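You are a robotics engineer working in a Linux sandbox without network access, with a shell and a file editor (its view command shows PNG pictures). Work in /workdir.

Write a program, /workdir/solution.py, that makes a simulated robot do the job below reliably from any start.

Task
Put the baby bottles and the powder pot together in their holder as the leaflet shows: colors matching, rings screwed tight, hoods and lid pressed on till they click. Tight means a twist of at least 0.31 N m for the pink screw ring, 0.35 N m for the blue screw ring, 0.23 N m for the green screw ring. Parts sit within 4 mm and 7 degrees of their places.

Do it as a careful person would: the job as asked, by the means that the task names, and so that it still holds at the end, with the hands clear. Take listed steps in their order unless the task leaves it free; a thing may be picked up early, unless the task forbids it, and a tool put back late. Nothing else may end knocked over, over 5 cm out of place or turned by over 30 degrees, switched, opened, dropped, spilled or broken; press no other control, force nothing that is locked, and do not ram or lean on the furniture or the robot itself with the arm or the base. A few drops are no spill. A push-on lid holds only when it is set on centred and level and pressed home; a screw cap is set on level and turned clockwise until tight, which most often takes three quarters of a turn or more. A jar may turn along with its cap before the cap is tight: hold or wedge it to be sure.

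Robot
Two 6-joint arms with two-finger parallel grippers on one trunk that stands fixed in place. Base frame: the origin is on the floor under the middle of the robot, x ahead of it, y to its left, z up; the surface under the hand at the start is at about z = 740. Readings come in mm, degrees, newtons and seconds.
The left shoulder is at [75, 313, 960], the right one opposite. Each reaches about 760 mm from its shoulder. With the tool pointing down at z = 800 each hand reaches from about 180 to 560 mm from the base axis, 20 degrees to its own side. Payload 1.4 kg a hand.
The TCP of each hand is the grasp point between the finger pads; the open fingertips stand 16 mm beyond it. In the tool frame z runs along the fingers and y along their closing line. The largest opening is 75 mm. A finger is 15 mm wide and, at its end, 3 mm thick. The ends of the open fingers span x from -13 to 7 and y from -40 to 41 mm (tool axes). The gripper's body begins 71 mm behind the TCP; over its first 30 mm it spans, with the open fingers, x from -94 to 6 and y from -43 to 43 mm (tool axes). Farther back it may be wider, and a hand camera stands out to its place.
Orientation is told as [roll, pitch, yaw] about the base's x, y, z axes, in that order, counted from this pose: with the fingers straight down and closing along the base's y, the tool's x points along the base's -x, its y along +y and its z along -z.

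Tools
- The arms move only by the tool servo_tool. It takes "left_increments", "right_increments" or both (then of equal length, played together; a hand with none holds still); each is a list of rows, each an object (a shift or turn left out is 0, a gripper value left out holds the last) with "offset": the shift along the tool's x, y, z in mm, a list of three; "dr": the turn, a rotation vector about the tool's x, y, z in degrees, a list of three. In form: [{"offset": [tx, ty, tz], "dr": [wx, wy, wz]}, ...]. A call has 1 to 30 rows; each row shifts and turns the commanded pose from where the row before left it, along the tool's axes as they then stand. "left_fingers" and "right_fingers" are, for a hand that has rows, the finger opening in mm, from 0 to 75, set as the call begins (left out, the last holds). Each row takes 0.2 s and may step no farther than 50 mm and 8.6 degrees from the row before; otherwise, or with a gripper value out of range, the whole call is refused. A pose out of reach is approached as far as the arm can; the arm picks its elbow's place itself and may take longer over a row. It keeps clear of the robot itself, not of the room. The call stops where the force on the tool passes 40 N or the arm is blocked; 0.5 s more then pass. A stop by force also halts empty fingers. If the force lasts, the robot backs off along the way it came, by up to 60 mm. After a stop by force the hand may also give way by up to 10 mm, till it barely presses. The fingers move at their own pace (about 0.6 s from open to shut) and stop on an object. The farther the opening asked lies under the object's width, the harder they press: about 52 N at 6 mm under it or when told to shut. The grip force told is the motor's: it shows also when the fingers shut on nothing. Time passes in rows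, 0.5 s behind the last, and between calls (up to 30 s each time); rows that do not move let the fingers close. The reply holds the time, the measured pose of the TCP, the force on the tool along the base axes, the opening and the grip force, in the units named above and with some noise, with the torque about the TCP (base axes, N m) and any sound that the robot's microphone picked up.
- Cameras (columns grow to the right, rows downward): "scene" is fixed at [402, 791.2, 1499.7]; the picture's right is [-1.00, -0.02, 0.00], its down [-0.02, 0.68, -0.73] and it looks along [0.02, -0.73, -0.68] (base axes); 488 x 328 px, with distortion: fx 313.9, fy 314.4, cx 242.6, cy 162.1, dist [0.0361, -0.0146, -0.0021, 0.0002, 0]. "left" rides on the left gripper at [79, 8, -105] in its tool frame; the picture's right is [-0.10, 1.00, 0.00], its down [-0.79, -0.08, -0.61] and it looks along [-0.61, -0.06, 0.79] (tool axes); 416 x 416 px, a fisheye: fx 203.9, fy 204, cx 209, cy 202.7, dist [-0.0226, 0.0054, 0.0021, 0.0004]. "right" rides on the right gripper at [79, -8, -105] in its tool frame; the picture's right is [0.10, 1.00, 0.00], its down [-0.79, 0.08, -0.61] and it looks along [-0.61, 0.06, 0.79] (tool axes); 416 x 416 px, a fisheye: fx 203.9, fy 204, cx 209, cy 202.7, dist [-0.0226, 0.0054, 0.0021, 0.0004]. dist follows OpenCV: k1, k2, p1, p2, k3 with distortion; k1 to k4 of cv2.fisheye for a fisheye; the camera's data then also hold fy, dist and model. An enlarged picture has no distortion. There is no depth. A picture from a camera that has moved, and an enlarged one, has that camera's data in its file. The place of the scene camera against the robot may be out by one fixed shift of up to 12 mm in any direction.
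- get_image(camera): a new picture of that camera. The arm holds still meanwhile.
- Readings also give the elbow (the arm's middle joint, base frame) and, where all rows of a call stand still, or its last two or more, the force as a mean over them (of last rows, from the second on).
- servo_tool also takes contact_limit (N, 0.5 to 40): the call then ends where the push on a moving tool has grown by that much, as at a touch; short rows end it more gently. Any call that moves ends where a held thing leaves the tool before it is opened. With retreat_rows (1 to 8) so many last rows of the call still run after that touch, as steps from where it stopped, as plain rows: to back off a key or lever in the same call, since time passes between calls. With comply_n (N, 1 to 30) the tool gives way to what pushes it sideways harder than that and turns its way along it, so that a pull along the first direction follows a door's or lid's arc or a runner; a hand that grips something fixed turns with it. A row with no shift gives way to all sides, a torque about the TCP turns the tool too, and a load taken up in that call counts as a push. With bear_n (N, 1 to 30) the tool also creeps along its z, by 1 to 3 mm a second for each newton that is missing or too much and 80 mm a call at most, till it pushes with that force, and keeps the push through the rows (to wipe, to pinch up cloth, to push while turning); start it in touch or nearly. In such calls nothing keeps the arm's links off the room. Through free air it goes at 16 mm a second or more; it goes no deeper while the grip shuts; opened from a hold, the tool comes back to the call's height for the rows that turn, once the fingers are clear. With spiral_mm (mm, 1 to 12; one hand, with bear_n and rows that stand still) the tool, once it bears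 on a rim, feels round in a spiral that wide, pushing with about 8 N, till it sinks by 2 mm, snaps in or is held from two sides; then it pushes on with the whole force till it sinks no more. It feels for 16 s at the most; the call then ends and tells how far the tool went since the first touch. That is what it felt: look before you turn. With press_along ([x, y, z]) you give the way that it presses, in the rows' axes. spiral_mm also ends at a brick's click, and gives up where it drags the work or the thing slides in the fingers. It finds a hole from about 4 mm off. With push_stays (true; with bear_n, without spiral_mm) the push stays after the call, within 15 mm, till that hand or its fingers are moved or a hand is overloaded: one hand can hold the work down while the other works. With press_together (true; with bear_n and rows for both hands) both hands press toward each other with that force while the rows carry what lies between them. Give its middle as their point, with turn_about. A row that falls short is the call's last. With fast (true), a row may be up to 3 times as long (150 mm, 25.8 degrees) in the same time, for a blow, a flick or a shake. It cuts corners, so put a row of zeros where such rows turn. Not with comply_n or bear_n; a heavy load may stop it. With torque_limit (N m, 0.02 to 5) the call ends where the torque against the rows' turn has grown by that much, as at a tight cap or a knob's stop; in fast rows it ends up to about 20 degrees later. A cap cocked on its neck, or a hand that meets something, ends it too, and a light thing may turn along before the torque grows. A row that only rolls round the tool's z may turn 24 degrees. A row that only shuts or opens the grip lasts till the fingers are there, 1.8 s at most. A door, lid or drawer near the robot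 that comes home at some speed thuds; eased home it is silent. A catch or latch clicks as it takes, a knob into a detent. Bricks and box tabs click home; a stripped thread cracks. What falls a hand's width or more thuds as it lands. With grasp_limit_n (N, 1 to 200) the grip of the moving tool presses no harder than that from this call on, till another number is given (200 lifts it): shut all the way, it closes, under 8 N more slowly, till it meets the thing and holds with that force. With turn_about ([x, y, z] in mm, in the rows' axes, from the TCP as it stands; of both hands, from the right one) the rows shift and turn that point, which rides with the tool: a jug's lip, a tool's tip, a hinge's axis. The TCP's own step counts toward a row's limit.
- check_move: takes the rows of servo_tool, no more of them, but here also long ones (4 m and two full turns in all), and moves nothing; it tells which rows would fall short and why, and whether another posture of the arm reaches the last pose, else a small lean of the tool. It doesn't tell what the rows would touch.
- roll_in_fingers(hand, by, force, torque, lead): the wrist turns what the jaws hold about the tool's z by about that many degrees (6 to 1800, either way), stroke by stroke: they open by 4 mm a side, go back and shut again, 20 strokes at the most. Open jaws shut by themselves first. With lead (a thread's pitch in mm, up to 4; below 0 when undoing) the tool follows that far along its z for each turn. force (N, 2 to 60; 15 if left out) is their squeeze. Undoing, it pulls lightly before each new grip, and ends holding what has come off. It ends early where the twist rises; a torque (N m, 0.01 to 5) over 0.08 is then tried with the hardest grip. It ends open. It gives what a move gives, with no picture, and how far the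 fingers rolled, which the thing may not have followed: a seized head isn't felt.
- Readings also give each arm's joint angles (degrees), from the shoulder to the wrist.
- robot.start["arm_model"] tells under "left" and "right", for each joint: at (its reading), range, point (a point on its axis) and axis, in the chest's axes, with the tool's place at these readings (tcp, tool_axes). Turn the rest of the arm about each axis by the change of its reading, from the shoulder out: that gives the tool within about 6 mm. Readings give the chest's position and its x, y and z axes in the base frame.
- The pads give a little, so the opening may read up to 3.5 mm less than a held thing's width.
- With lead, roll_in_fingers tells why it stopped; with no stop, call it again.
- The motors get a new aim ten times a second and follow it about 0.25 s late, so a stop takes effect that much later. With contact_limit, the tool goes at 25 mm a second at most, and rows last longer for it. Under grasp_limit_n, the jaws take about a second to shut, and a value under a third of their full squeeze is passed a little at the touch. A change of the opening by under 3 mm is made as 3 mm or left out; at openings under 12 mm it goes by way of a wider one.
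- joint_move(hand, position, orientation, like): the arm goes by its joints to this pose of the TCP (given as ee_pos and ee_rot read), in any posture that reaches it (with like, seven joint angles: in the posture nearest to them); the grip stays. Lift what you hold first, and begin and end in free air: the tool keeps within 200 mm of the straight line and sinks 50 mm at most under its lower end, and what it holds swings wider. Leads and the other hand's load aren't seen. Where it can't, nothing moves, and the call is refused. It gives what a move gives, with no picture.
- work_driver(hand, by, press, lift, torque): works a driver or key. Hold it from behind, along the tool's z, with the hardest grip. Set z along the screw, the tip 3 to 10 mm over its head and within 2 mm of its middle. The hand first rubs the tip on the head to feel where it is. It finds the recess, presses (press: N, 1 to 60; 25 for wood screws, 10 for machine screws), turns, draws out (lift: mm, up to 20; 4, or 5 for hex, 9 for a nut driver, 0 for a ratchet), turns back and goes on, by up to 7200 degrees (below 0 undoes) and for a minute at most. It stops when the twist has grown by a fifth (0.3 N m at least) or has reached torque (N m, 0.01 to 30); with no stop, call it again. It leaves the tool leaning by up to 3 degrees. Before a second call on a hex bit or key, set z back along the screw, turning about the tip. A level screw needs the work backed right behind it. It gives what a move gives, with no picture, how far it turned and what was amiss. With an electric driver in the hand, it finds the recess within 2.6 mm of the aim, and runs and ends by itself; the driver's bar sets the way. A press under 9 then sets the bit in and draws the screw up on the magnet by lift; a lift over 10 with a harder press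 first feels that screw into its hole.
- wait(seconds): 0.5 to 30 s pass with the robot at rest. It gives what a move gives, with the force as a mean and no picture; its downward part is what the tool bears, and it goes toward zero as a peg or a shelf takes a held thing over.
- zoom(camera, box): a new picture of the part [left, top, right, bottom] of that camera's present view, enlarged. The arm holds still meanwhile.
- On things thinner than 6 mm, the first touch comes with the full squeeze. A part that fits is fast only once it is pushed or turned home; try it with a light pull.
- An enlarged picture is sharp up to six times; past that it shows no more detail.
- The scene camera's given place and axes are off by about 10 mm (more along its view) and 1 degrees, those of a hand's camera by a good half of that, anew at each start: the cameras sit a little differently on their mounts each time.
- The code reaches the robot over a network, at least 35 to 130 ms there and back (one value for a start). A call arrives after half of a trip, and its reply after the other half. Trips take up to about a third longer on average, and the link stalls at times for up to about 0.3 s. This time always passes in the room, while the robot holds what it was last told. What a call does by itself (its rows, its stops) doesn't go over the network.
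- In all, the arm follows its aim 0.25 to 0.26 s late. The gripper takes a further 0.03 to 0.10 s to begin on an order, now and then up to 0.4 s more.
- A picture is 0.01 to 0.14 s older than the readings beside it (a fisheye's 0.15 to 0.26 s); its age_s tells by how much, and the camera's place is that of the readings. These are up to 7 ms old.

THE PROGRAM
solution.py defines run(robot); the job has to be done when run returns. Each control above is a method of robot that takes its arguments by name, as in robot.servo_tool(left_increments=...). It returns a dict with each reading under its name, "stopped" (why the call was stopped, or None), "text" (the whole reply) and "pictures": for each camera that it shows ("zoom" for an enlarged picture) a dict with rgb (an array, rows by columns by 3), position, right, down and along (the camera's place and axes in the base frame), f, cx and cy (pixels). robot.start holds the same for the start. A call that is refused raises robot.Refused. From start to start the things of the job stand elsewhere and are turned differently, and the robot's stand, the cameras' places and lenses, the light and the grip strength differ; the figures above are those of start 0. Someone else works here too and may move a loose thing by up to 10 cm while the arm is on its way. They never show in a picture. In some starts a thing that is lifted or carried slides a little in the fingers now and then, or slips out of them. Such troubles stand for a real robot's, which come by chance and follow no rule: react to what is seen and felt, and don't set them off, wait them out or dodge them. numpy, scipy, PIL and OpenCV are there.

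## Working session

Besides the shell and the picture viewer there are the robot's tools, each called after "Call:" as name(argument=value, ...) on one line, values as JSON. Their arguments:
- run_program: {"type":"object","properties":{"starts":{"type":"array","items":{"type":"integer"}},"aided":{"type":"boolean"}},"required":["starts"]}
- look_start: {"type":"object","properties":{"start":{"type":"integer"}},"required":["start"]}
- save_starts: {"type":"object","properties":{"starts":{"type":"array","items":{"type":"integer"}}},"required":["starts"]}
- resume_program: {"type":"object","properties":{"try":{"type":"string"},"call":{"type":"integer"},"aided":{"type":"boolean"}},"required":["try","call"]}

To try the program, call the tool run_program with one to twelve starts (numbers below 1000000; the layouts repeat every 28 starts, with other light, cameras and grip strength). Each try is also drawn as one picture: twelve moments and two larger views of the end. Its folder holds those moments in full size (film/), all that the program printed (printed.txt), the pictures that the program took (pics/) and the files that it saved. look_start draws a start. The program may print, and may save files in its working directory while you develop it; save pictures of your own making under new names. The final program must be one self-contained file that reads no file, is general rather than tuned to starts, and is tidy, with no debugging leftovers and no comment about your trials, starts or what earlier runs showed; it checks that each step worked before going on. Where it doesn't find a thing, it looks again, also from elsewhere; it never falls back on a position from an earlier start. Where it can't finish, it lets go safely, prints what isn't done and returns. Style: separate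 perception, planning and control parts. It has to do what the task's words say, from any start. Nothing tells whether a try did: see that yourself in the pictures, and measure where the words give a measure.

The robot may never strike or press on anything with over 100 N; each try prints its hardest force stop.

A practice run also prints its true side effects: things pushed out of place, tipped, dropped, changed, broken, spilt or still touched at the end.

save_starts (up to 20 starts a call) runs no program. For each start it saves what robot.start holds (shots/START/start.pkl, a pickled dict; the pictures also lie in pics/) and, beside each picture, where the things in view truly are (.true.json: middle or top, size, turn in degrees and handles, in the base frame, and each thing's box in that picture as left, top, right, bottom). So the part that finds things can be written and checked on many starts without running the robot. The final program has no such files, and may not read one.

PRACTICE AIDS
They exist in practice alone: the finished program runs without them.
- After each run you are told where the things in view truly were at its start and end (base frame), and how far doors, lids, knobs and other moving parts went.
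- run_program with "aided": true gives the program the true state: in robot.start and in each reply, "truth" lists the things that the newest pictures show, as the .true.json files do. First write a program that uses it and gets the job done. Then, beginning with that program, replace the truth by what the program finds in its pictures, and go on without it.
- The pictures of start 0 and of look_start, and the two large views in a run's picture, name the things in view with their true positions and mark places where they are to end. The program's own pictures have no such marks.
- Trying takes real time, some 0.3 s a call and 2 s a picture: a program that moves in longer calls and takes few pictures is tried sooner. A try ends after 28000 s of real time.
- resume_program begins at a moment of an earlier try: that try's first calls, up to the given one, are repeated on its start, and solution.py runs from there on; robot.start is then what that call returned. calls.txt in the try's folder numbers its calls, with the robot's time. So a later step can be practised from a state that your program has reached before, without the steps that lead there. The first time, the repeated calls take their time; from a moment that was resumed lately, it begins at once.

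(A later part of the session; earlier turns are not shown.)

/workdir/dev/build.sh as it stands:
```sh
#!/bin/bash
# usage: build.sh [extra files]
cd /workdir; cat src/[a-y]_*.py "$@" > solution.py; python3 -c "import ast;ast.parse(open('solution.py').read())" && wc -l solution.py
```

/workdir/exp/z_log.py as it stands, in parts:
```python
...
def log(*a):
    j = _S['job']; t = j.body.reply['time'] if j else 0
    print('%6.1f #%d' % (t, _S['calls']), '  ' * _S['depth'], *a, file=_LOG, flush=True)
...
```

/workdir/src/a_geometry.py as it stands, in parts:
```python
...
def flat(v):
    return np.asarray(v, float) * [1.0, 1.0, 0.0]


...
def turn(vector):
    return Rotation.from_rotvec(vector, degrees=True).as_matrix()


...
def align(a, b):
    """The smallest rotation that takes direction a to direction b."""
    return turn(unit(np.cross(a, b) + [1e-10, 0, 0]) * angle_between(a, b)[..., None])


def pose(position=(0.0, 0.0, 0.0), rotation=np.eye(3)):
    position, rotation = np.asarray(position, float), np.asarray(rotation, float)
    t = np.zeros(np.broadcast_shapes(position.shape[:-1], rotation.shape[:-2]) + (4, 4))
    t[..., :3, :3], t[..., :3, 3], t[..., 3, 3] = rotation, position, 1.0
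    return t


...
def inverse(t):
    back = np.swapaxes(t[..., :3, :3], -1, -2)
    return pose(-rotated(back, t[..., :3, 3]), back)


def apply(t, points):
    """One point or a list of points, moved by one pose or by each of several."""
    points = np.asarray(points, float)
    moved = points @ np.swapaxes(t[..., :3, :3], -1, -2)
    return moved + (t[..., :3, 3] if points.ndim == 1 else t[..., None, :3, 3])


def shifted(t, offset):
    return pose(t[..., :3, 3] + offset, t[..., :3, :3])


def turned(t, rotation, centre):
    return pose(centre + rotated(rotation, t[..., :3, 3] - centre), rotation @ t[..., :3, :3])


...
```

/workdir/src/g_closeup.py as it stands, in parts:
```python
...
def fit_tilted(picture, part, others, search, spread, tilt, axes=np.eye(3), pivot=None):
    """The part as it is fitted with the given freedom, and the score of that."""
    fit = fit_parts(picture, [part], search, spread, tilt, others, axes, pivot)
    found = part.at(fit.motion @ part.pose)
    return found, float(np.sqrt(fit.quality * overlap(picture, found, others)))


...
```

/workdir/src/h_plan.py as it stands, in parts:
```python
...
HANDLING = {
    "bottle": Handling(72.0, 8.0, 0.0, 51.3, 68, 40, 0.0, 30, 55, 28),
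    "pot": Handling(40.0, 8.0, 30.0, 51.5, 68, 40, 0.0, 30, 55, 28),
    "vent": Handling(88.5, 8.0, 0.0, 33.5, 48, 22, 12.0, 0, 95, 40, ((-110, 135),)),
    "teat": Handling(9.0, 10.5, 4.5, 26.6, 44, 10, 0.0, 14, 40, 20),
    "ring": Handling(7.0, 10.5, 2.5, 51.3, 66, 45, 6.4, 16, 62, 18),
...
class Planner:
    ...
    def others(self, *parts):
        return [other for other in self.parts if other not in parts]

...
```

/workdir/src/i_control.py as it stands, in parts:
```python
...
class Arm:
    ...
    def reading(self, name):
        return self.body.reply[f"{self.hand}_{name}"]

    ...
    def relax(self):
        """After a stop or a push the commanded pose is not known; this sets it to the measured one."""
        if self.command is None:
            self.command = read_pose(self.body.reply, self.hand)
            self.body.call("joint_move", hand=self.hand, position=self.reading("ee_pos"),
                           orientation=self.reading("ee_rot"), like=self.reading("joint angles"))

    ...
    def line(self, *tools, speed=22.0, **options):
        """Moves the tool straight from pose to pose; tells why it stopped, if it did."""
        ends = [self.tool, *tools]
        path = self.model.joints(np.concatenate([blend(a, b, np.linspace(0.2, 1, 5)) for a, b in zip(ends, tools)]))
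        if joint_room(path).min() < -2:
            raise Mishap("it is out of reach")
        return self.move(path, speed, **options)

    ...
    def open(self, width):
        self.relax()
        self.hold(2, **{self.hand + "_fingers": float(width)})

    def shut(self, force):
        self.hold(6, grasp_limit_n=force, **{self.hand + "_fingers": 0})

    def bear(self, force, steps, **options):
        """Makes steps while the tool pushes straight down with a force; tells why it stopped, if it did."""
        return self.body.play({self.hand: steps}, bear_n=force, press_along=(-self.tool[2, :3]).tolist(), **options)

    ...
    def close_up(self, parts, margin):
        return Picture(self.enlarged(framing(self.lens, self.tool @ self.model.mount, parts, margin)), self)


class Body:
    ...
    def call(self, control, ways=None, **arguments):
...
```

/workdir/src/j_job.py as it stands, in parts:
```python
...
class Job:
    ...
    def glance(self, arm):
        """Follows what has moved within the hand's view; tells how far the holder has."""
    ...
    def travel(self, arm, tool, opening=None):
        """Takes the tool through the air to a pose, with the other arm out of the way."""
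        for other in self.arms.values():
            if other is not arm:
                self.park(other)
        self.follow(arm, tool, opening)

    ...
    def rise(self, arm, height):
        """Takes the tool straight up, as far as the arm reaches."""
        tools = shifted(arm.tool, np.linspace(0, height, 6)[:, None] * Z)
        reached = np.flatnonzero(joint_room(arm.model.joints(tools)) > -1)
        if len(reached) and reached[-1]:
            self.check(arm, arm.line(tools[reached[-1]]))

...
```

```bash
cd /workdir && cat exp/p3.py exp/p4.py; for r in runs/01[5-9]* runs/02[0-2]*; do echo "== $r"; grep -c "" $r/printed.txt; done; tail -45 runs/021*/printed.txt | cut -c1-220
```

```text
def run(robot):
    e=Exp(robot,20); h='right'; a=e.b.arms[h]
    e.resync(h); e.line(h,shifted(a.tool,70*Z))
    ring=Part('ring','blue',pose([404,-163,849.3])); ring.pose=e.look(h,ring,'ring on',2,(5,5,3)); e.truth('blue screw')
    W=ring.pose[:3,3].copy()
    r=e.part('hood','blue'); r.pose=pose(flat(e.at('blue bottle hood'))+740*Z)
    T=e.down(h,r.pose[:3,3]+37*Z,-15); e.go(h,shifted(T,180*Z),right_fingers=72); e.line(h,shifted(T,60*Z)); r.pose=e.look(h,r,'hood')
    T=e.down(h,flat(r.pose[:3,3])+779*Z,-15); e.line(h,T,15); e.show(h,'at hood')
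    e.fingers(h,0,6,grasp_limit_n=50); e.show(h,'shut'); G=inverse(a.tool)@r.pose
    e.line(h,shifted(T,180*Z)); r.pose=a.tool@G; r.pose=e.look(h,r,'hood held',4,(2,2,2)); G=inverse(a.tool)@r.pose; print(G); e.truth('blue bottle hood')
    P=e.down(h,W+(13.3+G[2,3])*Z); e.go(h,shifted(P,55*Z)); e.line(h,shifted(P,20*Z),10); e.pic(h,'hood near',[110,60,310,260])
    e.line(h,shifted(P,9*Z),5); e.show(h,'hood down'); print(apply(a.tool@G,[0,0,0])); e.truth('blue screw','blue bottle hood')
    for f in (5,10,15,20,25,30):
        r=e.hold(h,8,bear_n=f); e.show(h,'bear%d'%f); e.truth('blue bottle hood')
    e.pic(h,'hood down',[110,60,310,260])
    e.resync(h); e.fingers(h,70); e.line(h,shifted(a.tool,55*Z)); e.pic(h,'hood on',[110,60,310,260]); e.truth('blue screw','blue bottle hood')

    # pot and lid
    H=np.array([401,-204,748.]); W=H+direction(-94)*120
    p=e.part('pot'); p.pose=pose(flat(e.at('powder pot'))+740*Z)
    T=e.down(h,p.pose[:3,3]+53*Z,0,15); e.go(h,shifted(T,120*Z),right_fingers=72); e.line(h,shifted(T,60*Z)); p.pose=e.look(h,p,'pot')
    T=e.down(h,flat(p.pose[:3,3])+793*Z,0,15); e.line(h,T,15); e.show(h,'at pot')
    e.fingers(h,0,6,grasp_limit_n=30); e.show(h,'shut'); G=inverse(a.tool)@p.pose
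    e.line(h,shifted(T,150*Z)); p.pose=a.tool@G; p.pose=e.look(h,p,'pot held',4,(2,2,2)); G=inverse(a.tool)@p.pose; print(G[:3,3])
    P=e.down(h,W+53*Z,-20,15); e.go(h,shifted(P,140*Z)); e.line(h,shifted(P,40*Z)); e.pic(h,'pot over',[110,60,310,260]); e.line(h,shifted(P,1*Z),6); e.hold(h,4,bear_n=5); e.show(h,'pot down')
    e.resync(h); e.fingers(h,68); e.line(h,shifted(a.tool,55*Z)); p.pose=pose(W); p.pose=e.look(h,p,'pot in'); e.truth('pot')
    W=flat(p.pose[:3,3])+748*Z
    l=e.part('lid'); l.pose=pose(flat(l.pose[:3,3])+740*Z); print(l.pose[:3,3])
    T=e.down(h,l.pose[:3,3]+19*Z,None,12); e.line(h,shifted(a.tool,90*Z)); e.go(h,shifted(T,190*Z),right_fingers=72); e.line(h,shifted(T,60*Z)); l.pose=e.look(h,l,'lid')
    T=e.down(h,flat(l.pose[:3,3])+759*Z,None,12); e.line(h,T,15); e.show(h,'at lid')
    e.fingers(h,0,6,grasp_limit_n=50); e.show(h,'shut'); G=inverse(a.tool)@l.pose
    e.line(h,shifted(T,190*Z)); l.pose=a.tool@G; l.pose=e.look(h,l,'lid held',4,(2,2,2)); G=inverse(a.tool)@l.pose; print(G[:3,3])
    P=e.down(h,W+(52+19)*Z,-20,12); P[:2,3]-=(apply(P,G[:3,3])-W)[:2]; e.go(h,shifted(P,130*Z)); e.line(h,shifted(P,25*Z)); e.pic(h,'lid over',[110,60,310,260]); e.line(h,shifted(P,9*Z),6); e.show(h,'lid near'); print(apply(a.tool,G[:3,3]))
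    for f in (5,10,15,20,25,30):
        r=e.hold(h,8,bear_n=f,press_along=(a.tool[:3,:3].T@-Z).tolist()); e.show(h,'bear%d'%f); e.truth('lid')
    e.resync(h); e.fingers(h,68); e.line(h,shifted(a.tool,55*Z)); l.pose=pose(W+52*Z); e.look(h,l,'lid on',2,(3,3,3)); e.truth('lid','pot')
def run(robot):
    e=Exp(robot,20); h='right'; a=e.b.arms[h]; e.resync(h)
    H=np.array([334,-226,757.]); W=H+direction(-83)*(-40); W[2]=770
    T=e.down(h,W,7); e.go(h,shifted(T,120*Z),right_fingers=73); e.line(h,shifted(T,50*Z)); e.pic(h,'wells'); e.line(h,T,10); e.show(h,'at'); e.fingers(h,0,6,grasp_limit_n=60); e.show(h,'shut')
    e.line(h,shifted(T,70*Z),15); e.hold(h,3); e.show(h,'lifted'); e.truth('holder'); e.pic(h,'holder')
    T2=e.down(h,W+[70,0,0],-30); e.line(h,shifted(T2,70*Z),15); e.truth('holder'); e.line(h,shifted(T2,-2*Z),8); e.hold(h,4,bear_n=4); e.show(h,'down'); e.resync(h); e.fingers(h,73); e.line(h,shifted(T2,70*Z))
    e.truth('holder')
    T=e.down(h,T2[:3,3],-120); e.go(h,shifted(T,90*Z)); e.line(h,T,10); e.show(h,'at'); e.fingers(h,0,6,grasp_limit_n=60); e.show(h,'shut')
    e.line(h,shifted(T,70*Z),15); e.hold(h,3); e.show(h,'lifted'); e.truth('holder'); e.pic(h,'holder')
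    e.line(h,shifted(T,-2*Z),8); e.hold(h,4,bear_n=4); e.show(h,'down'); e.resync(h); e.fingers(h,73); e.line(h,shifted(T,70*Z))
== runs/015_start20
32
== runs/016_start20
39
== runs/017_start20
29
== runs/018_start20
44
== runs/019_start20
47
== runs/020_start20
59
== runs/021_start20
56
== runs/022_start20
25
[560, -100, 900] 3 2 [-0.14  0.25  0.18 -0.4  -0.28  0.08] tcp [ 1.1 -1.5 -2.1]
[560, -100, 900] 3 3 [-0.01  0.24 -0.4   0.2   0.02 -0.17] tcp [ 1.4 -1.2  0.4]
[560, -100, 900] 6 0 [ 0.07 -0.02 -0.04  0.28  0.21  0.04] tcp [-0.4 -1.5  0.4]
[560, -100, 900] 6 1 [ 0.03  0.03  0.07 -0.11  0.1   0.07] tcp [ 0.6 -1.2 -0. ]
[560, -100, 900] 6 2 [-0.01  0.09  0.   -0.07 -0.49 -0.22] tcp [ 0.2 -0.1 -0.1]
[560, -100, 900] 6 3 [ 0.01  0.09  0.21 -0.19 -0.1   0.06] tcp [ 0.  -1.  -1.2]
[300, -100, 860] 3 0 [ 0.24 -0.02  0.07  0.12  0.1   0.47] tcp [-0.8  0.   0.2]
[300, -100, 860] 3 1 [-0.04  0.37 -0.09 -0.18 -0.14 -0.41] tcp [ 0.8 -0.3 -1.1]
[300, -100, 860] 3 2 [-0.31 -0.09 -0.27  0.09 -0.22 -0.4 ] tcp [ 2.2 -0.8  2. ]
[300, -100, 860] 3 3 [-0.15 -0.48  0.5  -0.37  0.04  0.08] tcp [ 0.5 -1.6  0.8]
[300, -100, 860] 6 0 [ 0.05 -0.01  0.09  0.02  0.01 -0.22] tcp [-0.3 -0.9  0.1]
[300, -100, 860] 6 1 [-0.16  0.17 -0.31  0.43 -0.1  -0.08] tcp [ 0.6 -1.2  0.9]
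[300, -100, 860] 6 2 [ 0.06 -0.11  0.02  0.08  0.04 -0.31] tcp [-0.  -0.8  0.8]
[300, -100, 860] 6 3 [-0.14 -0.09  0.06 -0.01 -0.2   0.03] tcp [ 0.5 -0.7  0.7]
[450, -420, 860] 3 0 [-0.03 -0.18  0.13  0.3   0.16 -0.19] tcp [-2.3 -1.1  1. ]
[450, -420, 860] 3 1 [ 0.08 -0.13  0.03 -0.04  0.02  0.17] tcp [ 0.1 -0.5  1.1]
[450, -420, 860] 3 2 [ 0.06  0.15  0.02 -0.12 -0.09  0.18] tcp [ 0.1 -0.2 -0.7]
[450, -420, 860] 3 3 [-0.06  0.04 -0.07 -0.3  -0.06  0.14] tcp [ 1.2 -1.6  0.5]
[450, -420, 860] 6 0 [-0.08  0.2   0.05 -0.02 -0.24  0.04] tcp [-0.8 -0.6 -1.2]
[450, -420, 860] 6 1 [ 0.08 -0.13  0.22 -0.22  0.01  0.08] tcp [-0.2 -0.3  0.3]
[450, -420, 860] 6 2 [-0.02  0.15  0.   -0.04  0.22 -0.24] tcp [-0.8 -1.7 -0.6]
[450, -420, 860] 6 3 [-0.11  0.24 -0.47  0.2  -0.08  0.09] tcp [ 0.9 -1.8  0.8]
[240, -100, 760] 0 every row is in reach
[200, -100, 760] 0 every row is in reach
[170, -100, 760] 0 right hand would fall short: row 2 (row 2: the arm would meet the robot's body; short by 115.0 mm and 0.0 degrees; no clear posture reaches the last pose from here; it does with the tool turned by [-11
[240, -100, 860] 0 every row is in reach
[200, -100, 860] 0 every row is in reach
[240, -100, 960] 0 every row is in reach
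[200, -100, 960] 0 every row is in reach
[200, 0, 1050] 0 right hand would fall short: row 2 (row 2: joint 4 at its end (1 is at the shoulder); short by 30.0 mm and 0.0 degrees; no clear posture reaches the last pose from here; it does with the tool turned by [
[240, -300, 760] 0 every row is in reach
[200, -300, 760] 0 right hand would fall short: row 2 (row 2: the arm would meet the robot's body; short by 153.0 mm and 0.0 degrees; no clear posture reaches the last pose from here; it does with the tool turned by [-11
[240, -300, 860] 0 every row is in reach
[200, -450, 760] 0 every row is in reach
[150, -500, 760] 0 every row is in reach
[240, -100, 760] 140 right hand would fall short: row 2 (row 2: the arm would meet the robot's body; short by 62.0 mm and 0.0 degrees; no clear posture reaches the last pose from here; it does with the tool turned by [-3
[200, -100, 760] 140 right hand would fall short: row 2 (row 2: the arm would meet the robot's body; short by 105.0 mm and 0.0 degrees; no clear posture reaches the last pose from here)
[300, 200, 1000] 60 right hand would fall short: row 1, 2 (row 1: joint 4 at its end (1 is at the shoulder); short by 249.0 mm and 27.0 degrees; no clear posture reaches the last pose from here)
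at         t=86.0 [ 391.1 -163.9  790.7] z [-0. -0. -1.] F [-0.4, 0.2, 14.5] M [0.12, 0.6, -0.05] w 74.9 0.1  {}
shut       t=88.1 [ 370.1 -166.8  790.3] z [-0.08 -0.02 -1.  ] F [-3.79, 1.72, 15.23] M [-0.06, 0.15, -0.04] w 0.0 45.3  {}
lifted     t=91.2 [ 392. -160.  841.] z [ 0.  0. -1.] F [0.53, 0.65, -0.66] M [0.03, -0.01, -0.03] w 0.0 45.4  {}
     * bottle holder [343.0, -230.0, 757.0] yaw -85.0 tilt 0
     * bottle holder [343.0, -230.0, 757.0] yaw -85.0 tilt 0
down       t=99.8 [ 389.9 -182.3  757.6] z [-0.01 -0.   -1.  ] F [-0.07, 0.16, 2.67] M [0.04, -0.03, 0.01] w 0.0 45.0  {}
   resync [ 0.09 -0.07 -0.01  0.11  0.08 -0.01] 100.6
```

```bash
cd /workdir && for r in 016 017 018 019; do echo "== $r"; cut -c1-200 runs/${r}*/printed.txt | tail -40; done; ls runs/018*; 
```

```text
== 016
gauge [-3.84 -2.39  0.  ]
   resync [-0.19 -0.08 -0.1   0.34  0.11 -0.1 ] 159.9
grip       t=168.6 [ 391.9 -164.3  869.7] z [ 0. -0. -1.] F [1.37, 0.43, 0.07] M [-0.02, 0.02, 0.0] w 51.2 59.2 None None
press      t=171.2 [ 391.6 -164.8  866.8] z [ 0.02 -0.01 -1.  ] F [-0.65, 1.08, 15.99] M [0.06, 0.74, -0.03] w 51.2 58.5 None None
turn       t=172.5 [ 389.8 -163.8  867.1] z [ 0.03 -0.01 -1.  ] F [-3.0, -0.5, 21.5] M [0.1, 0.68, 0.09] w 51.2 59.2 None None
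      ring [388.0, -164.0, 862.0] -117.0 2 bottle 130.0 2 rel 247.0 holder [392.0, -203.0, 757.0] -89.0
turn       t=174.0 [ 388.8 -162.3  866.9] z [ 0.03 -0.02 -1.  ] F [-3.5, 0.1, 23.7] M [0.13, 0.6, 0.08] w 51.2 59.7 None None
      ring [388.0, -164.0, 861.0] -139.0 2 bottle 129.0 2 rel 268.0 holder [392.0, -203.0, 757.0] -89.0
turn       t=175.4 [ 388.3 -162.1  866.7] z [ 0.03 -0.01 -1.  ] F [-1.5, -0.2, 25.5] M [0.08, 0.51, 0.09] w 51.2 59.7 None None
      ring [387.0, -164.0, 861.0] -162.0 3 bottle 129.0 3 rel 291.0 holder [392.0, -203.0, 757.0] -89.0
turn       t=176.9 [ 388.8 -162.4  866.3] z [ 0.03 -0.01 -1.  ] F [-2.0, -0.8, 23.4] M [-0.01, 0.46, 0.05] w 51.2 59.2 None None
      ring [387.0, -164.0, 861.0] 174.0 3 bottle 128.0 3 rel 314.0 holder [392.0, -203.0, 757.0] -89.0
turn       t=178.3 [ 390.7 -162.4  866.1] z [ 0.03  0.   -1.  ] F [1.2, -0.1, 24.8] M [-0.18, 0.48, 0.04] w 51.2 58.8 None None
      ring [389.0, -164.0, 861.0] 151.0 2 bottle 128.0 2 rel 337.0 holder [392.0, -203.0, 757.0] -89.0
turn       t=179.9 [ 391.2 -162.2  865.3] z [ 0.03  0.   -1.  ] F [-0.7, -2.2, 24.5] M [-0.35, 0.45, 0.1] w 51.2 58.6 None None
      ring [389.0, -165.0, 860.0] 128.0 1 bottle 127.0 1 rel 359.0 holder [392.0, -203.0, 757.0] -89.0
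turn       t=181.3 [ 391.9 -162.8  865.3] z [ 0.03  0.   -1.  ] F [0.1, -3.2, 26.5] M [-0.67, 0.6, 0.12] w 51.2 59.1 None None
      ring [390.0, -165.0, 860.0] 106.0 1 bottle 121.0 1 rel 15.0 holder [392.0, -203.0, 757.0] -89.0
turn       t=182.7 [ 392.9 -162.6  864.8] z [ 0.03  0.   -1.  ] F [-0.5, -3.5, 25.8] M [-0.72, 0.63, 0.13] w 51.2 58.7 None None
      ring [390.0, -165.0, 860.0] 83.0 1 bottle 100.0 1 rel 17.0 holder [392.0, -203.0, 757.0] -89.0
   resync [-0.16 -0.48 -0.    0.43 -0.12 -0.13] 183.6
grip       t=193.1 [ 392.4 -163.3  868.2] z [ 0.   -0.01 -1.  ] F [1.3, 0.34, 0.16] M [0.0, 0.02, 0.0] w 51.2 58.6 None None
press      t=195.7 [ 392.3 -165.3  865.6] z [ 0.02 -0.01 -1.  ] F [-0.69, 1.25, 15.41] M [-0.18, 0.62, 0.0] w 51.2 58.9 None None
turn       t=197.0 [ 390.9 -165.   865.6] z [ 0.04 -0.03 -1.  ] F [-4.7, -0.1, 24.2] M [0.06, 0.89, 0.17] w 51.2 58.6 None None
      ring [389.0, -165.0, 860.0] 63.0 2 bottle 80.0 2 rel 17.0 holder [392.0, -203.0, 757.0] -89.0
turn       t=198.4 [ 389.6 -163.3  865.8] z [ 0.03 -0.03 -1.  ] F [-2.5, 0.0, 21.3] M [-0.1, 0.55, 0.13] w 51.2 58.8 None None
      ring [388.0, -165.0, 860.0] 40.0 2 bottle 58.0 2 rel 18.0 holder [392.0, -203.0, 757.0] -89.0
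turn       t=199.8 [ 388.  -163.6  866.1] z [ 0.03 -0.02 -1.  ] F [-0.7, 0.4, 28.4] M [-0.04, 0.63, 0.12] w 51.2 59.4 None None
      ring [386.0, -165.0, 861.0] 17.0 3 bottle 35.0 3 rel 18.0 holder [392.0, -203.0, 757.0] -89.0
turn       t=201.3 [ 388.7 -163.4  865.9] z [ 0.03 -0.01 -1.  ] F [-0.5, -0.7, 21.2] M [-0.16, 0.37, 0.11] w 51.2 59.5 None None
      ring [387.0, -165.0, 861.0] -6.0 3 bottle 12.0 3 rel 18.0 holder [392.0, -203.0, 757.0] -89.0
turn       t=202.7 [ 391.5 -162.7  865.3] z [ 0.03 -0.   -1.  ] F [0.3, -1.6, 26.8] M [-0.19, 0.55, 0.17] w 51.2 58.7 None None
      ring [390.0, -165.0, 860.0] -29.0 1 bottle -11.0 1 rel 18.0 holder [392.0, -203.0, 757.0] -89.0
turn       t=204.1 [ 393.5 -162.2  864.7] z [ 0.04 -0.   -1.  ] F [0.8, -1.4, 28.2] M [-0.55, 0.47, 0.18] w 51.2 58.3 None None
      ring [392.0, -165.0, 860.0] -53.0 0 bottle -34.0 0 rel 19.0 holder [392.0, -203.0, 757.0] -89.0
turn       t=205.5 [ 394.  -162.5  864.9] z [ 0.04 -0.01 -1.  ] F [-0.7, -3.0, 27.7] M [-0.85, 0.47, 0.12] w 51.2 59.1 None None
      ring [392.0, -165.0, 860.0] -75.0 1 bottle -57.0 1 rel 18.0 holder [392.0, -203.0, 757.0] -89.0
turn       t=206.9 [ 392.9 -162.6  864.8] z [ 0.03 -0.   -1.  ] F [-1.0, -2.8, 22.7] M [-0.71, 0.54, 0.19] w 51.2 59.0 None None
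      ring [391.0, -165.0, 860.0] -99.0 2 bottle -80.0 1 rel 19.0 holder [392.0, -203.0, 757.0] -89.0
== 017
gauge [-3.84 -2.39  0.  ]
   resync [-0.28 -0.33 -0.17  0.53 -0.07 -0.2 ] 208.9
grip       t=216.4 [ 391.4 -164.8  867.3] z [-0.   -0.01 -1.  ] F [0.46, 0.2, -0.03] M [-0.01, 0.0, -0.01] w 51.5 59.2 None None
press      t=218.2 [ 391.7 -164.7  865.4] z [ 0. -0. -1.] F [1.58, 1.01, 7.69] M [0.07, 0.17, -0.02] w 51.5 58.5 None None
wedge      t=219.7 [ 390.3 -177.6  866.3] z [ 0.02  0.12 -0.99] F [0.5, 1.1, 11.9] M [-0.11, 0.2, 0.03] w 51.5 59.2 None None
      ring [390.0, -175.0, 862.0] -99.0 7 bottle -81.0 7 rel 18.0 holder [392.0, -203.0, 757.0] -89.0
turn       t=221.1 [ 389.2 -178.4  866.5] z [ 0.02  0.13 -0.99] F [-1.8, -0.1, 10.8] M [-0.07, 0.13, 0.11] w 51.5 58.6 None None
      ring [390.0, -176.0, 862.0] -113.0 8 bottle -95.0 8 rel 18.0 holder [392.0, -203.0, 757.0] -89.0
turn       t=222.7 [ 389.6 -178.1  866.7] z [ 0.02  0.13 -0.99] F [-0.6, -1.6, 12.1] M [-0.11, 0.12, 0.09] w 51.5 59.7 None None
      ring [390.0, -177.0, 862.0] -130.0 8 bottle -112.0 8 rel 18.0 holder [392.0, -203.0, 757.0] -89.0
turn       t=224.2 [ 388.9 -176.9  866.5] z [ 0.02  0.13 -0.99] F [-3.0, -1.8, 12.1] M [-0.27, 0.01, 0.09] w 51.5 59.2 None None
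      ring [390.0, -176.0, 862.0] -145.0 8 bottle -128.0 8 rel 17.0 holder [392.0, -203.0, 757.0] -89.0
turn       t=225.6 [ 389.6 -176.6  866.6] z [ 0.02  0.14 -0.99] F [-0.9, -1.7, 12.4] M [-0.2, 0.07, 0.11] w 51.5 58.9 None None
      ring [390.0, -177.0, 862.0] -161.0 8 bottle -144.0 8 rel 17.0 holder [392.0, -203.0, 757.0] -89.0
   resync [ 0.01  0.   -0.02  0.06 -0.06  0.  ] 228.2
   resync [-0.08 -0.03  0.02 -0.18 -0.08  0.01] 230.9
grip       t=236.5 [ 392.3 -164.1  867.7] z [-0. -0. -1.] F [0.78, 0.37, -0.01] M [0.0, 0.01, -0.01] w 50.6 59.1 None None
press      t=238.2 [ 392.5 -164.5  866.1] z [ 0.01 -0.   -1.  ] F [1.35, 1.34, 8.88] M [-0.1, 0.37, -0.01] w 50.6 58.4 None None
wedge      t=239.8 [ 391.1 -185.2  866.9] z [ 0.02  0.21 -0.98] F [-3.1, 1.2, 16.0] M [-0.34, 0.09, 0.17] w 50.6 58.9 None None
      ring [390.0, -184.0, 862.0] -160.0 12 bottle -143.0 12 rel 17.0 holder [392.0, -203.0, 757.0] -89.0
turn       t=241.2 [ 392.5 -184.9  867.3] z [ 0.03  0.22 -0.97] F [-1.9, -1.1, 13.9] M [-0.36, 0.18, 0.63] w 50.6 59.5 None None
      ring [392.0, -184.0, 862.0] -171.0 12 bottle -146.0 12 rel 25.0 holder [393.0, -204.0, 757.0] -89.0
turn       t=242.6 [ 398.  -183.   867.3] z [ 0.05  0.23 -0.97] F [-0.6, -1.0, 14.7] M [-0.27, 0.14, 0.2] w 50.6 58.5 None None
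      ring [398.0, -182.0, 862.0] 172.0 11 bottle -161.0 11 rel 27.0 holder [395.0, -204.0, 757.0] -90.0
turn       t=244.1 [ 399.9 -184.   867.2] z [ 0.06  0.23 -0.97] F [-0.9, -3.0, 24.9] M [-0.23, 0.23, 0.64] w 50.6 59.0 None None
      ring [400.0, -183.0, 862.0] 158.0 12 bottle -174.0 12 rel 28.0 holder [397.0, -204.0, 757.0] -91.0
turn       t=245.5 [ 405.9 -183.6  867.1] z [ 0.08  0.22 -0.97] F [-0.8, 0.8, 13.3] M [-0.93, 0.08, 0.69] w 50.6 59.3 None None
      ring [406.0, -183.0, 862.0] 145.0 12 bottle 175.0 12 rel 30.0 holder [400.0, -204.0, 757.0] -94.0
   resync [ 0.12 -0.05 -0.03  0.06  0.   -0.03] 247.6
== 018
   look hood q 0.40 [266.5  14.3 771.8] [-0. -0.  1.] moved [0.5 2.3 1.8]
at hood    t=260.2 [272.9  29.1 800.3] z [ 0.02  0.07 -1.  ] F [-1.4, -2.7, 10.2] M [0.84, -0.14, 0.08] w 71.4 0.0 None None
shut       t=263.8 [274.2  37.1 797.5] z [ 0.03  0.1  -0.99] F [-1.7, -0.72, 9.12] M [0.59, -0.46, 0.06] w 0.0 29.4 None None
   look hood held q 0.06 [252.6 -12.8 930.3] [0.04 0.12 0.99] moved [-3.5 -2.3 -3.4]
[[-0.53 -0.84 -0.11 33.11]
 [-0.85  0.53  0.03 -5.52]
 [ 0.03  0.12 -0.99 56.35]
 [ 0.    0.    0.    1.  ]]
     * blue bottle hood [252.0, 5.0, 762.0] yaw -110.0 tilt 0
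hood down  t=271.9 [ 402.8 -162.4  932.3] z [-0.01 -0.   -1.  ] F [1.2, 0.6, 0.7] M [-0.03, 0.04, -0.01] w 0.0 29.5 None None
[ 373.84 -180.14  876.23]
     * blue screw ring [404.0, -163.0, 860.0] yaw 142.0 tilt 0
     * blue bottle hood [252.0, 5.0, 762.0] yaw -110.0 tilt 0
bear5      t=274.1 [ 403.8 -161.8  915.8] z [ 0. -0. -1.] F [1.9, 0.98, 1.57] M [-0.01, -0.01, -0.02] w 0.0 29.5 None None
['stopped', 'text', 'time', "right joints allow a turn about the tool's z of", 'truth', 'pictures']
     * blue screw ring [404.0, -163.0, 860.0] yaw 143.0 tilt 0
     * blue bottle hood [252.0, 5.0, 762.0] yaw -110.0 tilt 0
bear10     t=276.3 [ 403.3 -161.9  912.1] z [ 0.01  0.   -1.  ] F [2.61, 1.09, 8.03] M [-0.07, 0.0, -0.02] w 0.0 29.9 None None
['stopped', 'text', 'time', "right joints allow a turn about the tool's z of", 'truth', 'pictures']
     * blue screw ring [404.0, -163.0, 860.0] yaw 143.0 tilt 0
     * blue bottle hood [252.0, 5.0, 762.0] yaw -110.0 tilt 0
bear15     t=278.6 [ 403.  -162.   911.1] z [ 0.02  0.01 -1.  ] F [1.77, 0.89, 11.97] M [-0.02, 0.03, -0.01] w 0.0 29.7 None None
['stopped', 'text', 'time', "right joints allow a turn about the tool's z of", 'truth', 'pictures']
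     * blue screw ring [404.0, -163.0, 859.0] yaw 143.0 tilt 0
     * blue bottle hood [252.0, 5.0, 762.0] yaw -110.0 tilt 0
bear20     t=280.8 [ 403.3 -162.   909.8] z [ 0.03  0.01 -1.  ] F [1.17, 0.5, 17.23] M [-0.03, 0.09, 0.02] w 0.0 29.4 None None
['stopped', 'text', 'time', "right joints allow a turn about the tool's z of", 'truth', 'pictures']
     * blue screw ring [404.0, -163.0, 859.0] yaw 143.0 tilt 0
     * blue bottle hood [252.0, 5.0, 762.0] yaw -110.0 tilt 0
bear25     t=283.0 [ 403.8 -161.8  908.9] z [ 0.04  0.02 -1.  ] F [0.62, 0.49, 22.61] M [-0.04, 0.1, 0.0] w 0.0 29.5 None None
['stopped', 'text', 'time', "right joints allow a turn about the tool's z of", 'truth', 'pictures']
     * blue screw ring [404.0, -163.0, 859.0] yaw 143.0 tilt 0
     * blue bottle hood [252.0, 5.0, 762.0] yaw -110.0 tilt 0
bear30     t=285.2 [ 402.7 -162.1  906.5] z [ 0.05  0.02 -1.  ] F [-0.28, -0.35, 26.82] M [-0.1, 0.1, 0.0] w 0.0 29.4 None None
['stopped', 'text', 'time', "right joints allow a turn about the tool's z of", 'truth', 'pictures']
     * blue screw ring [404.0, -163.0, 859.0] yaw 143.0 tilt 0
     * blue bottle hood [252.0, 5.0, 762.0] yaw -110.0 tilt 0
   resync [-0.05 -0.54 -0.6   0.99  0.12 -0.02] 286.1
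     * blue screw ring [404.0, -164.0, 860.0] yaw 144.0 tilt 0
     * blue bottle hood [252.0, 5.0, 762.0] yaw -110.0 tilt 0
== 019
   look hood held q 0.29 [269.9  13.3 949.6] [-0.03  0.05  1.  ] moved [ 0.3 -1.9  0.2]
[[-0.97  0.25  0.05 -3.38]
 [ 0.25  0.97  0.03 -1.8 ]
 [-0.04  0.04 -1.   36.62]
 [ 0.    0.    0.    1.  ]]
     * blue bottle hood [268.0, 14.0, 943.0] yaw -118.0 tilt 2
hood down  t=271.1 [ 402.4 -161.1  912.2] z [-0. -0. -1.] F [0.9, 1.2, 0.3] M [0.0, 0.01, -0.01] w 50.2 59.5 None None
[ 406.09 -161.58  875.61]
     * blue screw ring [404.0, -163.0, 860.0] yaw 142.0 tilt 0
     * blue bottle hood [401.0, -161.0, 900.0] yaw -81.0 tilt 2
bear5      t=273.3 [ 404.1 -161.2  899.2] z [ 0.01 -0.   -1.  ] F [1.44, 0.56, 1.69] M [0.02, 0.06, 0.0] w 50.2 59.0 None None
     * blue bottle hood [403.0, -162.0, 887.0] yaw -81.0 tilt 2
bear10     t=275.6 [ 404.1 -161.1  897.5] z [ 0.02  0.   -1.  ] F [2.16, 1.14, 8.33] M [0.08, 0.14, -0.02] w 50.2 59.1 None None
     * blue bottle hood [403.0, -162.0, 885.0] yaw -81.0 tilt 2
bear15     t=277.8 [ 402.7 -160.9  896.6] z [ 0.02  0.01 -1.  ] F [2.13, 0.68, 12.89] M [0.09, 0.26, 0.01] w 50.2 58.9 None None
     * blue bottle hood [401.0, -161.0, 885.0] yaw -81.0 tilt 2
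bear20     t=280.0 [ 401.7 -161.2  896.1] z [ 0.02  0.01 -1.  ] F [1.89, 0.64, 17.58] M [0.03, 0.32, 0.01] w 50.2 58.9 None None
     * blue bottle hood [400.0, -162.0, 885.0] yaw -81.0 tilt 2
bear25     t=282.2 [ 401.2 -161.5  895.5] z [ 0.03  0.01 -1.  ] F [1.69, 0.69, 22.59] M [0.05, 0.43, -0.02] w 50.2 59.1 None None
     * blue bottle hood [400.0, -162.0, 886.0] yaw -81.0 tilt 2
bear30     t=284.4 [ 401.8 -161.8  892.9] z [ 0.03  0.01 -1.  ] F [0.93, 0.11, 27.06] M [0.12, 0.44, 0.0] w 49.9 59.2 None None
     * blue bottle hood [402.0, -162.0, 885.0] yaw -81.0 tilt 1
   resync [-0.05 -0.35 -0.53  0.55 -0.18 -0.02] 285.3
     * blue screw ring [404.0, -163.0, 860.0] yaw 142.0 tilt 0
     * blue bottle hood [404.0, -163.0, 885.0] yaw -81.0 tilt 0
Traceback (most recent call last):
  File "solution.py", line 1149, in run
    T=e.down(h,p.pose[:3,3]+53*Z,0); e.go(h,shifted(T,150*Z),right_fingers=72); e.line(h,shifted(T,60*Z)); p.pose=e.look(h,p,'pot')
                                     ~~~~^^^^^^^^^^^^^^^^^^^^^^^^^^^^^^^^^^^^^
  File "solution.py", line 1064, in go
    a=s.b.arms[h]; q=a.model.joints(T); assert joint_room(q)>-1,(q,T)
                                               ^^^^^^^^^^^^^^^^
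AssertionError: (array([nan, nan, nan, nan, nan, nan]), array([[  -1.,    0.,    0.,  515.],
       [   0.,    1.,    0., -174.],
       [   0.,    0.,   -1.,  943.],
       [   0.,    0.,    0.,    1.]]))
calls.txt
film
film.png
log.pkl
pics
printed.txt
solution.py
```

```bash
cd /workdir && sed -n 491,495p runs/028_start20/calls.txt; ls runs/028_start20/state_4* ; cat > exp/zz.py <<'E'

RESUME=('/workdir/runs/028_start20',493)
def yaws(job, arm, tag, colour='blue'):
    F, M = arm.body.reply.get(arm.hand+'_mean force', arm.reading('ft_force')), arm.reading('ft_torque')
    T=job.body.call('get_image',camera='scene')['truth']; d={t['name']:t for t in T}
    r,b,H=d.get(colour+' screw ring'),d.get(colour+' baby bottle'),d.get('bottle holder')
    s = '%s T%s F%s M%s' % (tag, arm.tool[:3,3].round(1), F, M)
    if r and b: s+=' ring %s tilt %s/%s rel %s' % (r['centre'],r['tilt'],b['tilt'],(b['yaw']-r['yaw'])%360)
    if H: s+=' holder %s yaw %s tilt %s' % (H['centre'],H['yaw'],H['tilt'])
    print(s); log(s)
def experiment(job):
    ring=[p for p in job.parts if p.name=='blue ring'][0]
    hand, stroke = job.planner.stroke(ring); arm, handling = job.arms[hand], HANDLING["ring"]
    for trial,(force, leans, index) in enumerate(((25,(12,14,16,18),6),)):
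        job.travel(arm, shifted(stroke[index], handling.lift * Z), handling.opening); job.glance(arm)
        seen, score = fit_tilted(arm.close_up([ring], 12), ring, job.planner.others(ring), 10.0, (10, 10, 1), 0.0)
        own = shifted(stroke, flat(seen.foot - job.planner.stroke(ring,[hand])[1][0] @ np.zeros(4) [:3] if False else 0*Z))
        own = job.planner.stroke(ring,[hand])[1]; own = shifted(own, flat(seen.foot - ring.foot))
        arm.line(own[index], speed=14.0); arm.shut(59); yaws(job, arm, 'grip')
        axis = ring.well.pose[:3,1]*np.sign(ring.well.pose[0,1]); print('axis',axis, 'closing', arm.tool[:3,1])
        tool = arm.tool; foot, own_axis = (inverse(tool) @ ring.well.pose)[:3, 3], tool[2, :3]; done=0
        arm.bear(force, 8*[pose()]); yaws(job, arm, 'press')
        for lean in leans:
            n=max(2,int((lean-done)/2)); step = turned(pose(), turn((lean-done) / n * axis @ arm.tool[:3, :3]), foot); done=lean
            arm.bear(force, n*[step]+2*[pose()]); yaws(job, arm, 'lean %d'%lean)
            step = turned(pose(), turn(-2.5 * own_axis), foot)
            st=arm.bear(force, 8*[step]+2*[pose()], torque_limit=0.55); yaws(job, arm, ' twist %s'%(st or '')[:70])
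            if st: break
        arm.relax(); yaws(job, arm, 'relaxed')
        arm.line(turned(arm.tool, align(arm.tool[:3, :3] @ own_axis, Z), apply(arm.tool, foot)), speed=8.0); yaws(job, arm, 'back')
        arm.open(66); job.rise(arm,60); yaws(job, arm, 'free')
    return True
STOP_AT = experiment
E
sed -i '/own = shifted(stroke, flat(seen.foot - job/d' exp/zz.py; dev/build.sh exp/z_log.py exp/zz.py
```

```text
491 759.2 s servo_tool
492 760.3 s servo_tool
493 761.9 s servo_tool
494 765.3 s servo_tool
495 765.4 s get_image
runs/028_start20/state_402.pkl
runs/028_start20/state_409.pkl
runs/028_start20/state_416.pkl
runs/028_start20/state_423.pkl
runs/028_start20/state_441.pkl
runs/028_start20/state_461.pkl
runs/028_start20/state_493.pkl
2496 solution.py
```

Call:
resume_program(try="028_start20", call=493, aided=true)

```text
start 20: the program ran to its end; ended at 803 s after 34 calls; force stops 1, the hardest at 40 N; side effects: none; picture: runs/029_start20/film.png
truly, at the start (base frame, mm): bottle holder middle [393.0, -203.0, 757.0], turned -89.0 degrees; pink baby bottle middle [376.0, 174.0, 796.0], turned -142.0 degrees; vent tube middle [565.0, -282.0, 752.0], turned -114.0 degrees; rubber teat middle [244.0, -109.0, 758.0], turned 109.0 degrees; blue baby bottle middle [345.0, 16.0, 796.0], turned -98.0 degrees; vent tube middle [441.0, -524.0, 756.0], turned -123.0 degrees; rubber teat middle [389.0, -434.0, 758.0], turned 12.0 degrees; green baby bottle middle [290.0, 112.0, 796.0], turned -101.0 degrees; vent tube middle [564.0, -497.0, 752.0], turned -172.0 degrees; rubber teat middle [321.0, -574.0, 758.0], turned -122.0 degrees; milk powder pot middle [515.0, -174.0, 770.0], turned 19.0 degrees; pink screw ring middle [595.0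, -593.0, 751.0], turned 151.0 degrees; pink bottle hood middle [523.0, 172.0, 762.0], turned -131.0 degrees; blue screw ring middle [308.0, -444.0, 751.0], turned 37.0 degrees; blue bottle hood middle [266.0, 12.0, 762.0], turned -115.0 degrees; green screw ring middle [272.0, -333.0, 751.0], turned 86.0 degrees
truly, at the end (base frame, mm): bottle holder middle [393.0, -203.0, 757.0], turned -89.0 degrees; pink baby bottle middle [392.0, -83.0, 804.0], turned -142.0 degrees; vent tube middle [392.0, -83.0, 825.0], turned 55.0 degrees; rubber teat middle [339.0, -130.0, 758.0], turned 136.0 degrees; blue baby bottle middle [531.0, -294.0, 766.0], turned -58.0 degrees; vent tube middle [394.0, -243.0, 825.0], turned -120.0 degrees; rubber teat middle [440.0, -296.0, 756.0], turned 47.0 degrees; green baby bottle middle [394.0, -243.0, 804.0], turned -87.0 degrees; vent tube middle [550.0, -283.0, 762.0], turned -61.0 degrees; rubber teat middle [298.0, -601.0, 758.0], turned -129.0 degrees; milk powder pot middle [394.0, -322.0, 779.0], turned 19.0 degrees; pink screw ring middle [595.0, -593.0, 751.0], turned 151.0 degrees; pink bottle hood middle [523.0, 172.0, 762.0], turned -131.0 degrees; blue screw ring middle [578.0, -264.0, 766.0], turned -58.0 degrees; blue bottle hood middle [266.0, 12.0, 762.0], turned -115.0 degrees; green screw ring middle [272.0, -333.0, 751.0], turned 86.0 degrees
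grip T[ 384.7 -166.3  867.1] F[-1.18, -0.02, 0.38] M[0.03, 0.02, -0.04] ring [390.0, -162.0, 861.0] tilt 1/1 rel 4.0 holder [393.0, -203.0, 757.0] yaw -89.0 tilt 0
axis [1. 0. 0.] closing [-0.9  0.3 -0. ]
press T[ 385.1 -166.   864.6] F[-0.63, -0.02, 15.42] M[0.07, 0.55, 0.05] ring [390.0, -162.0, 860.0] tilt 1/1 rel 4.0 holder [393.0, -203.0, 757.0] yaw -89.0 tilt 0
lean 12 T[ 394.2 -175.9  862.4] F[-4.32, -1.04, 24.99] M[-0.15, 0.11, -0.03] ring [400.0, -169.0, 861.0] tilt 5/5 rel 4.0 holder [393.0, -203.0, 757.0] yaw -89.0 tilt 0
 twist  T[ 397.8 -177.   862.7] F[-3.99, -3.0, 25.48] M[-0.36, 0.11, 0.31] ring [405.0, -171.0, 862.0] tilt 9/9 rel 5.0 holder [393.0, -203.0, 757.0] yaw -89.0 tilt 0
lean 14 T[ 400.1 -178.5  862.5] F[-4.82, -2.22, 24.93] M[-0.31, 0.08, 0.28] ring [407.0, -172.0, 862.0] tilt 10/10 rel 6.0 holder [393.0, -203.0, 757.0] yaw -89.0 tilt 0
 twist  T[ 408.2 -178.9  861.8] F[-4.72, -2.99, 25.63] M[-0.45, 0.06, 0.22] ring [417.0, -174.0, 863.0] tilt 15/15 rel 27.0 holder [394.0, -203.0, 759.0] yaw -89.0 tilt 3
lean 16 T[ 411.7 -180.6  861.1] F[-3.8, -2.9, 24.99] M[-0.4, 0.1, 0.18] ring [421.0, -175.0, 863.0] tilt 17/17 rel 28.0 holder [394.0, -203.0, 760.0] yaw -89.0 tilt 4
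 twist  T[ 435.2 -178.   858.1] F[-1.0, -2.1, 22.7] M[-0.64, 0.36, 0.43] ring [448.0, -176.0, 861.0] tilt 30/30 rel 45.0 holder [399.0, -203.0, 766.0] yaw -89.0 tilt 17
lean 18 T[ 438.1 -180.7  856.5] F[-1.29, -0.92, 24.78] M[-0.99, 0.45, 0.38] ring [451.0, -176.0, 860.0] tilt 31/31 rel 45.0 holder [400.0, -203.0, 767.0] yaw -89.0 tilt 17
 twist stopped in row 5 (right hand): the torque grew by the amount asked; th T[ 443.1 -181.5  862.6] F[-0.4, 0.1, 3.1] M[-0.1, 0.0, 0.12] ring [452.0, -178.0, 861.0] tilt 32/32 rel 49.0 holder [400.0, -203.0, 767.0] yaw -89.0 tilt 17
relaxed T[ 442.9 -180.5  863.2] F[-0.3, -0.2, 1.1] M[-0.08, -0.03, 0.09] ring [452.0, -178.0, 861.0] tilt 32/32 rel 49.0 holder [400.0, -203.0, 767.0] yaw -89.0 tilt 17
back T[ 469.  -136.8  874. ] F[-2.7, -0.5, -0.3] M[0.04, -0.02, 0.02] ring [478.0, -135.0, 869.0] tilt 45/45 rel 40.0 holder [393.0, -203.0, 757.0] yaw -89.0 tilt 0
free T[ 468.6 -136.6  933.3] F[-1.7, -0.2, -0.9] M[0.03, -0.01, 0.03] ring [578.0, -264.0, 766.0] tilt 90/90 rel 0.0 holder [393.0, -203.0, 757.0] yaw -89.0 tilt 0
Not done: yellow lid, green hood, pink hood, blue ring, green ring, pink ring, blue hood
time 803 calls 527 cpu 1
```

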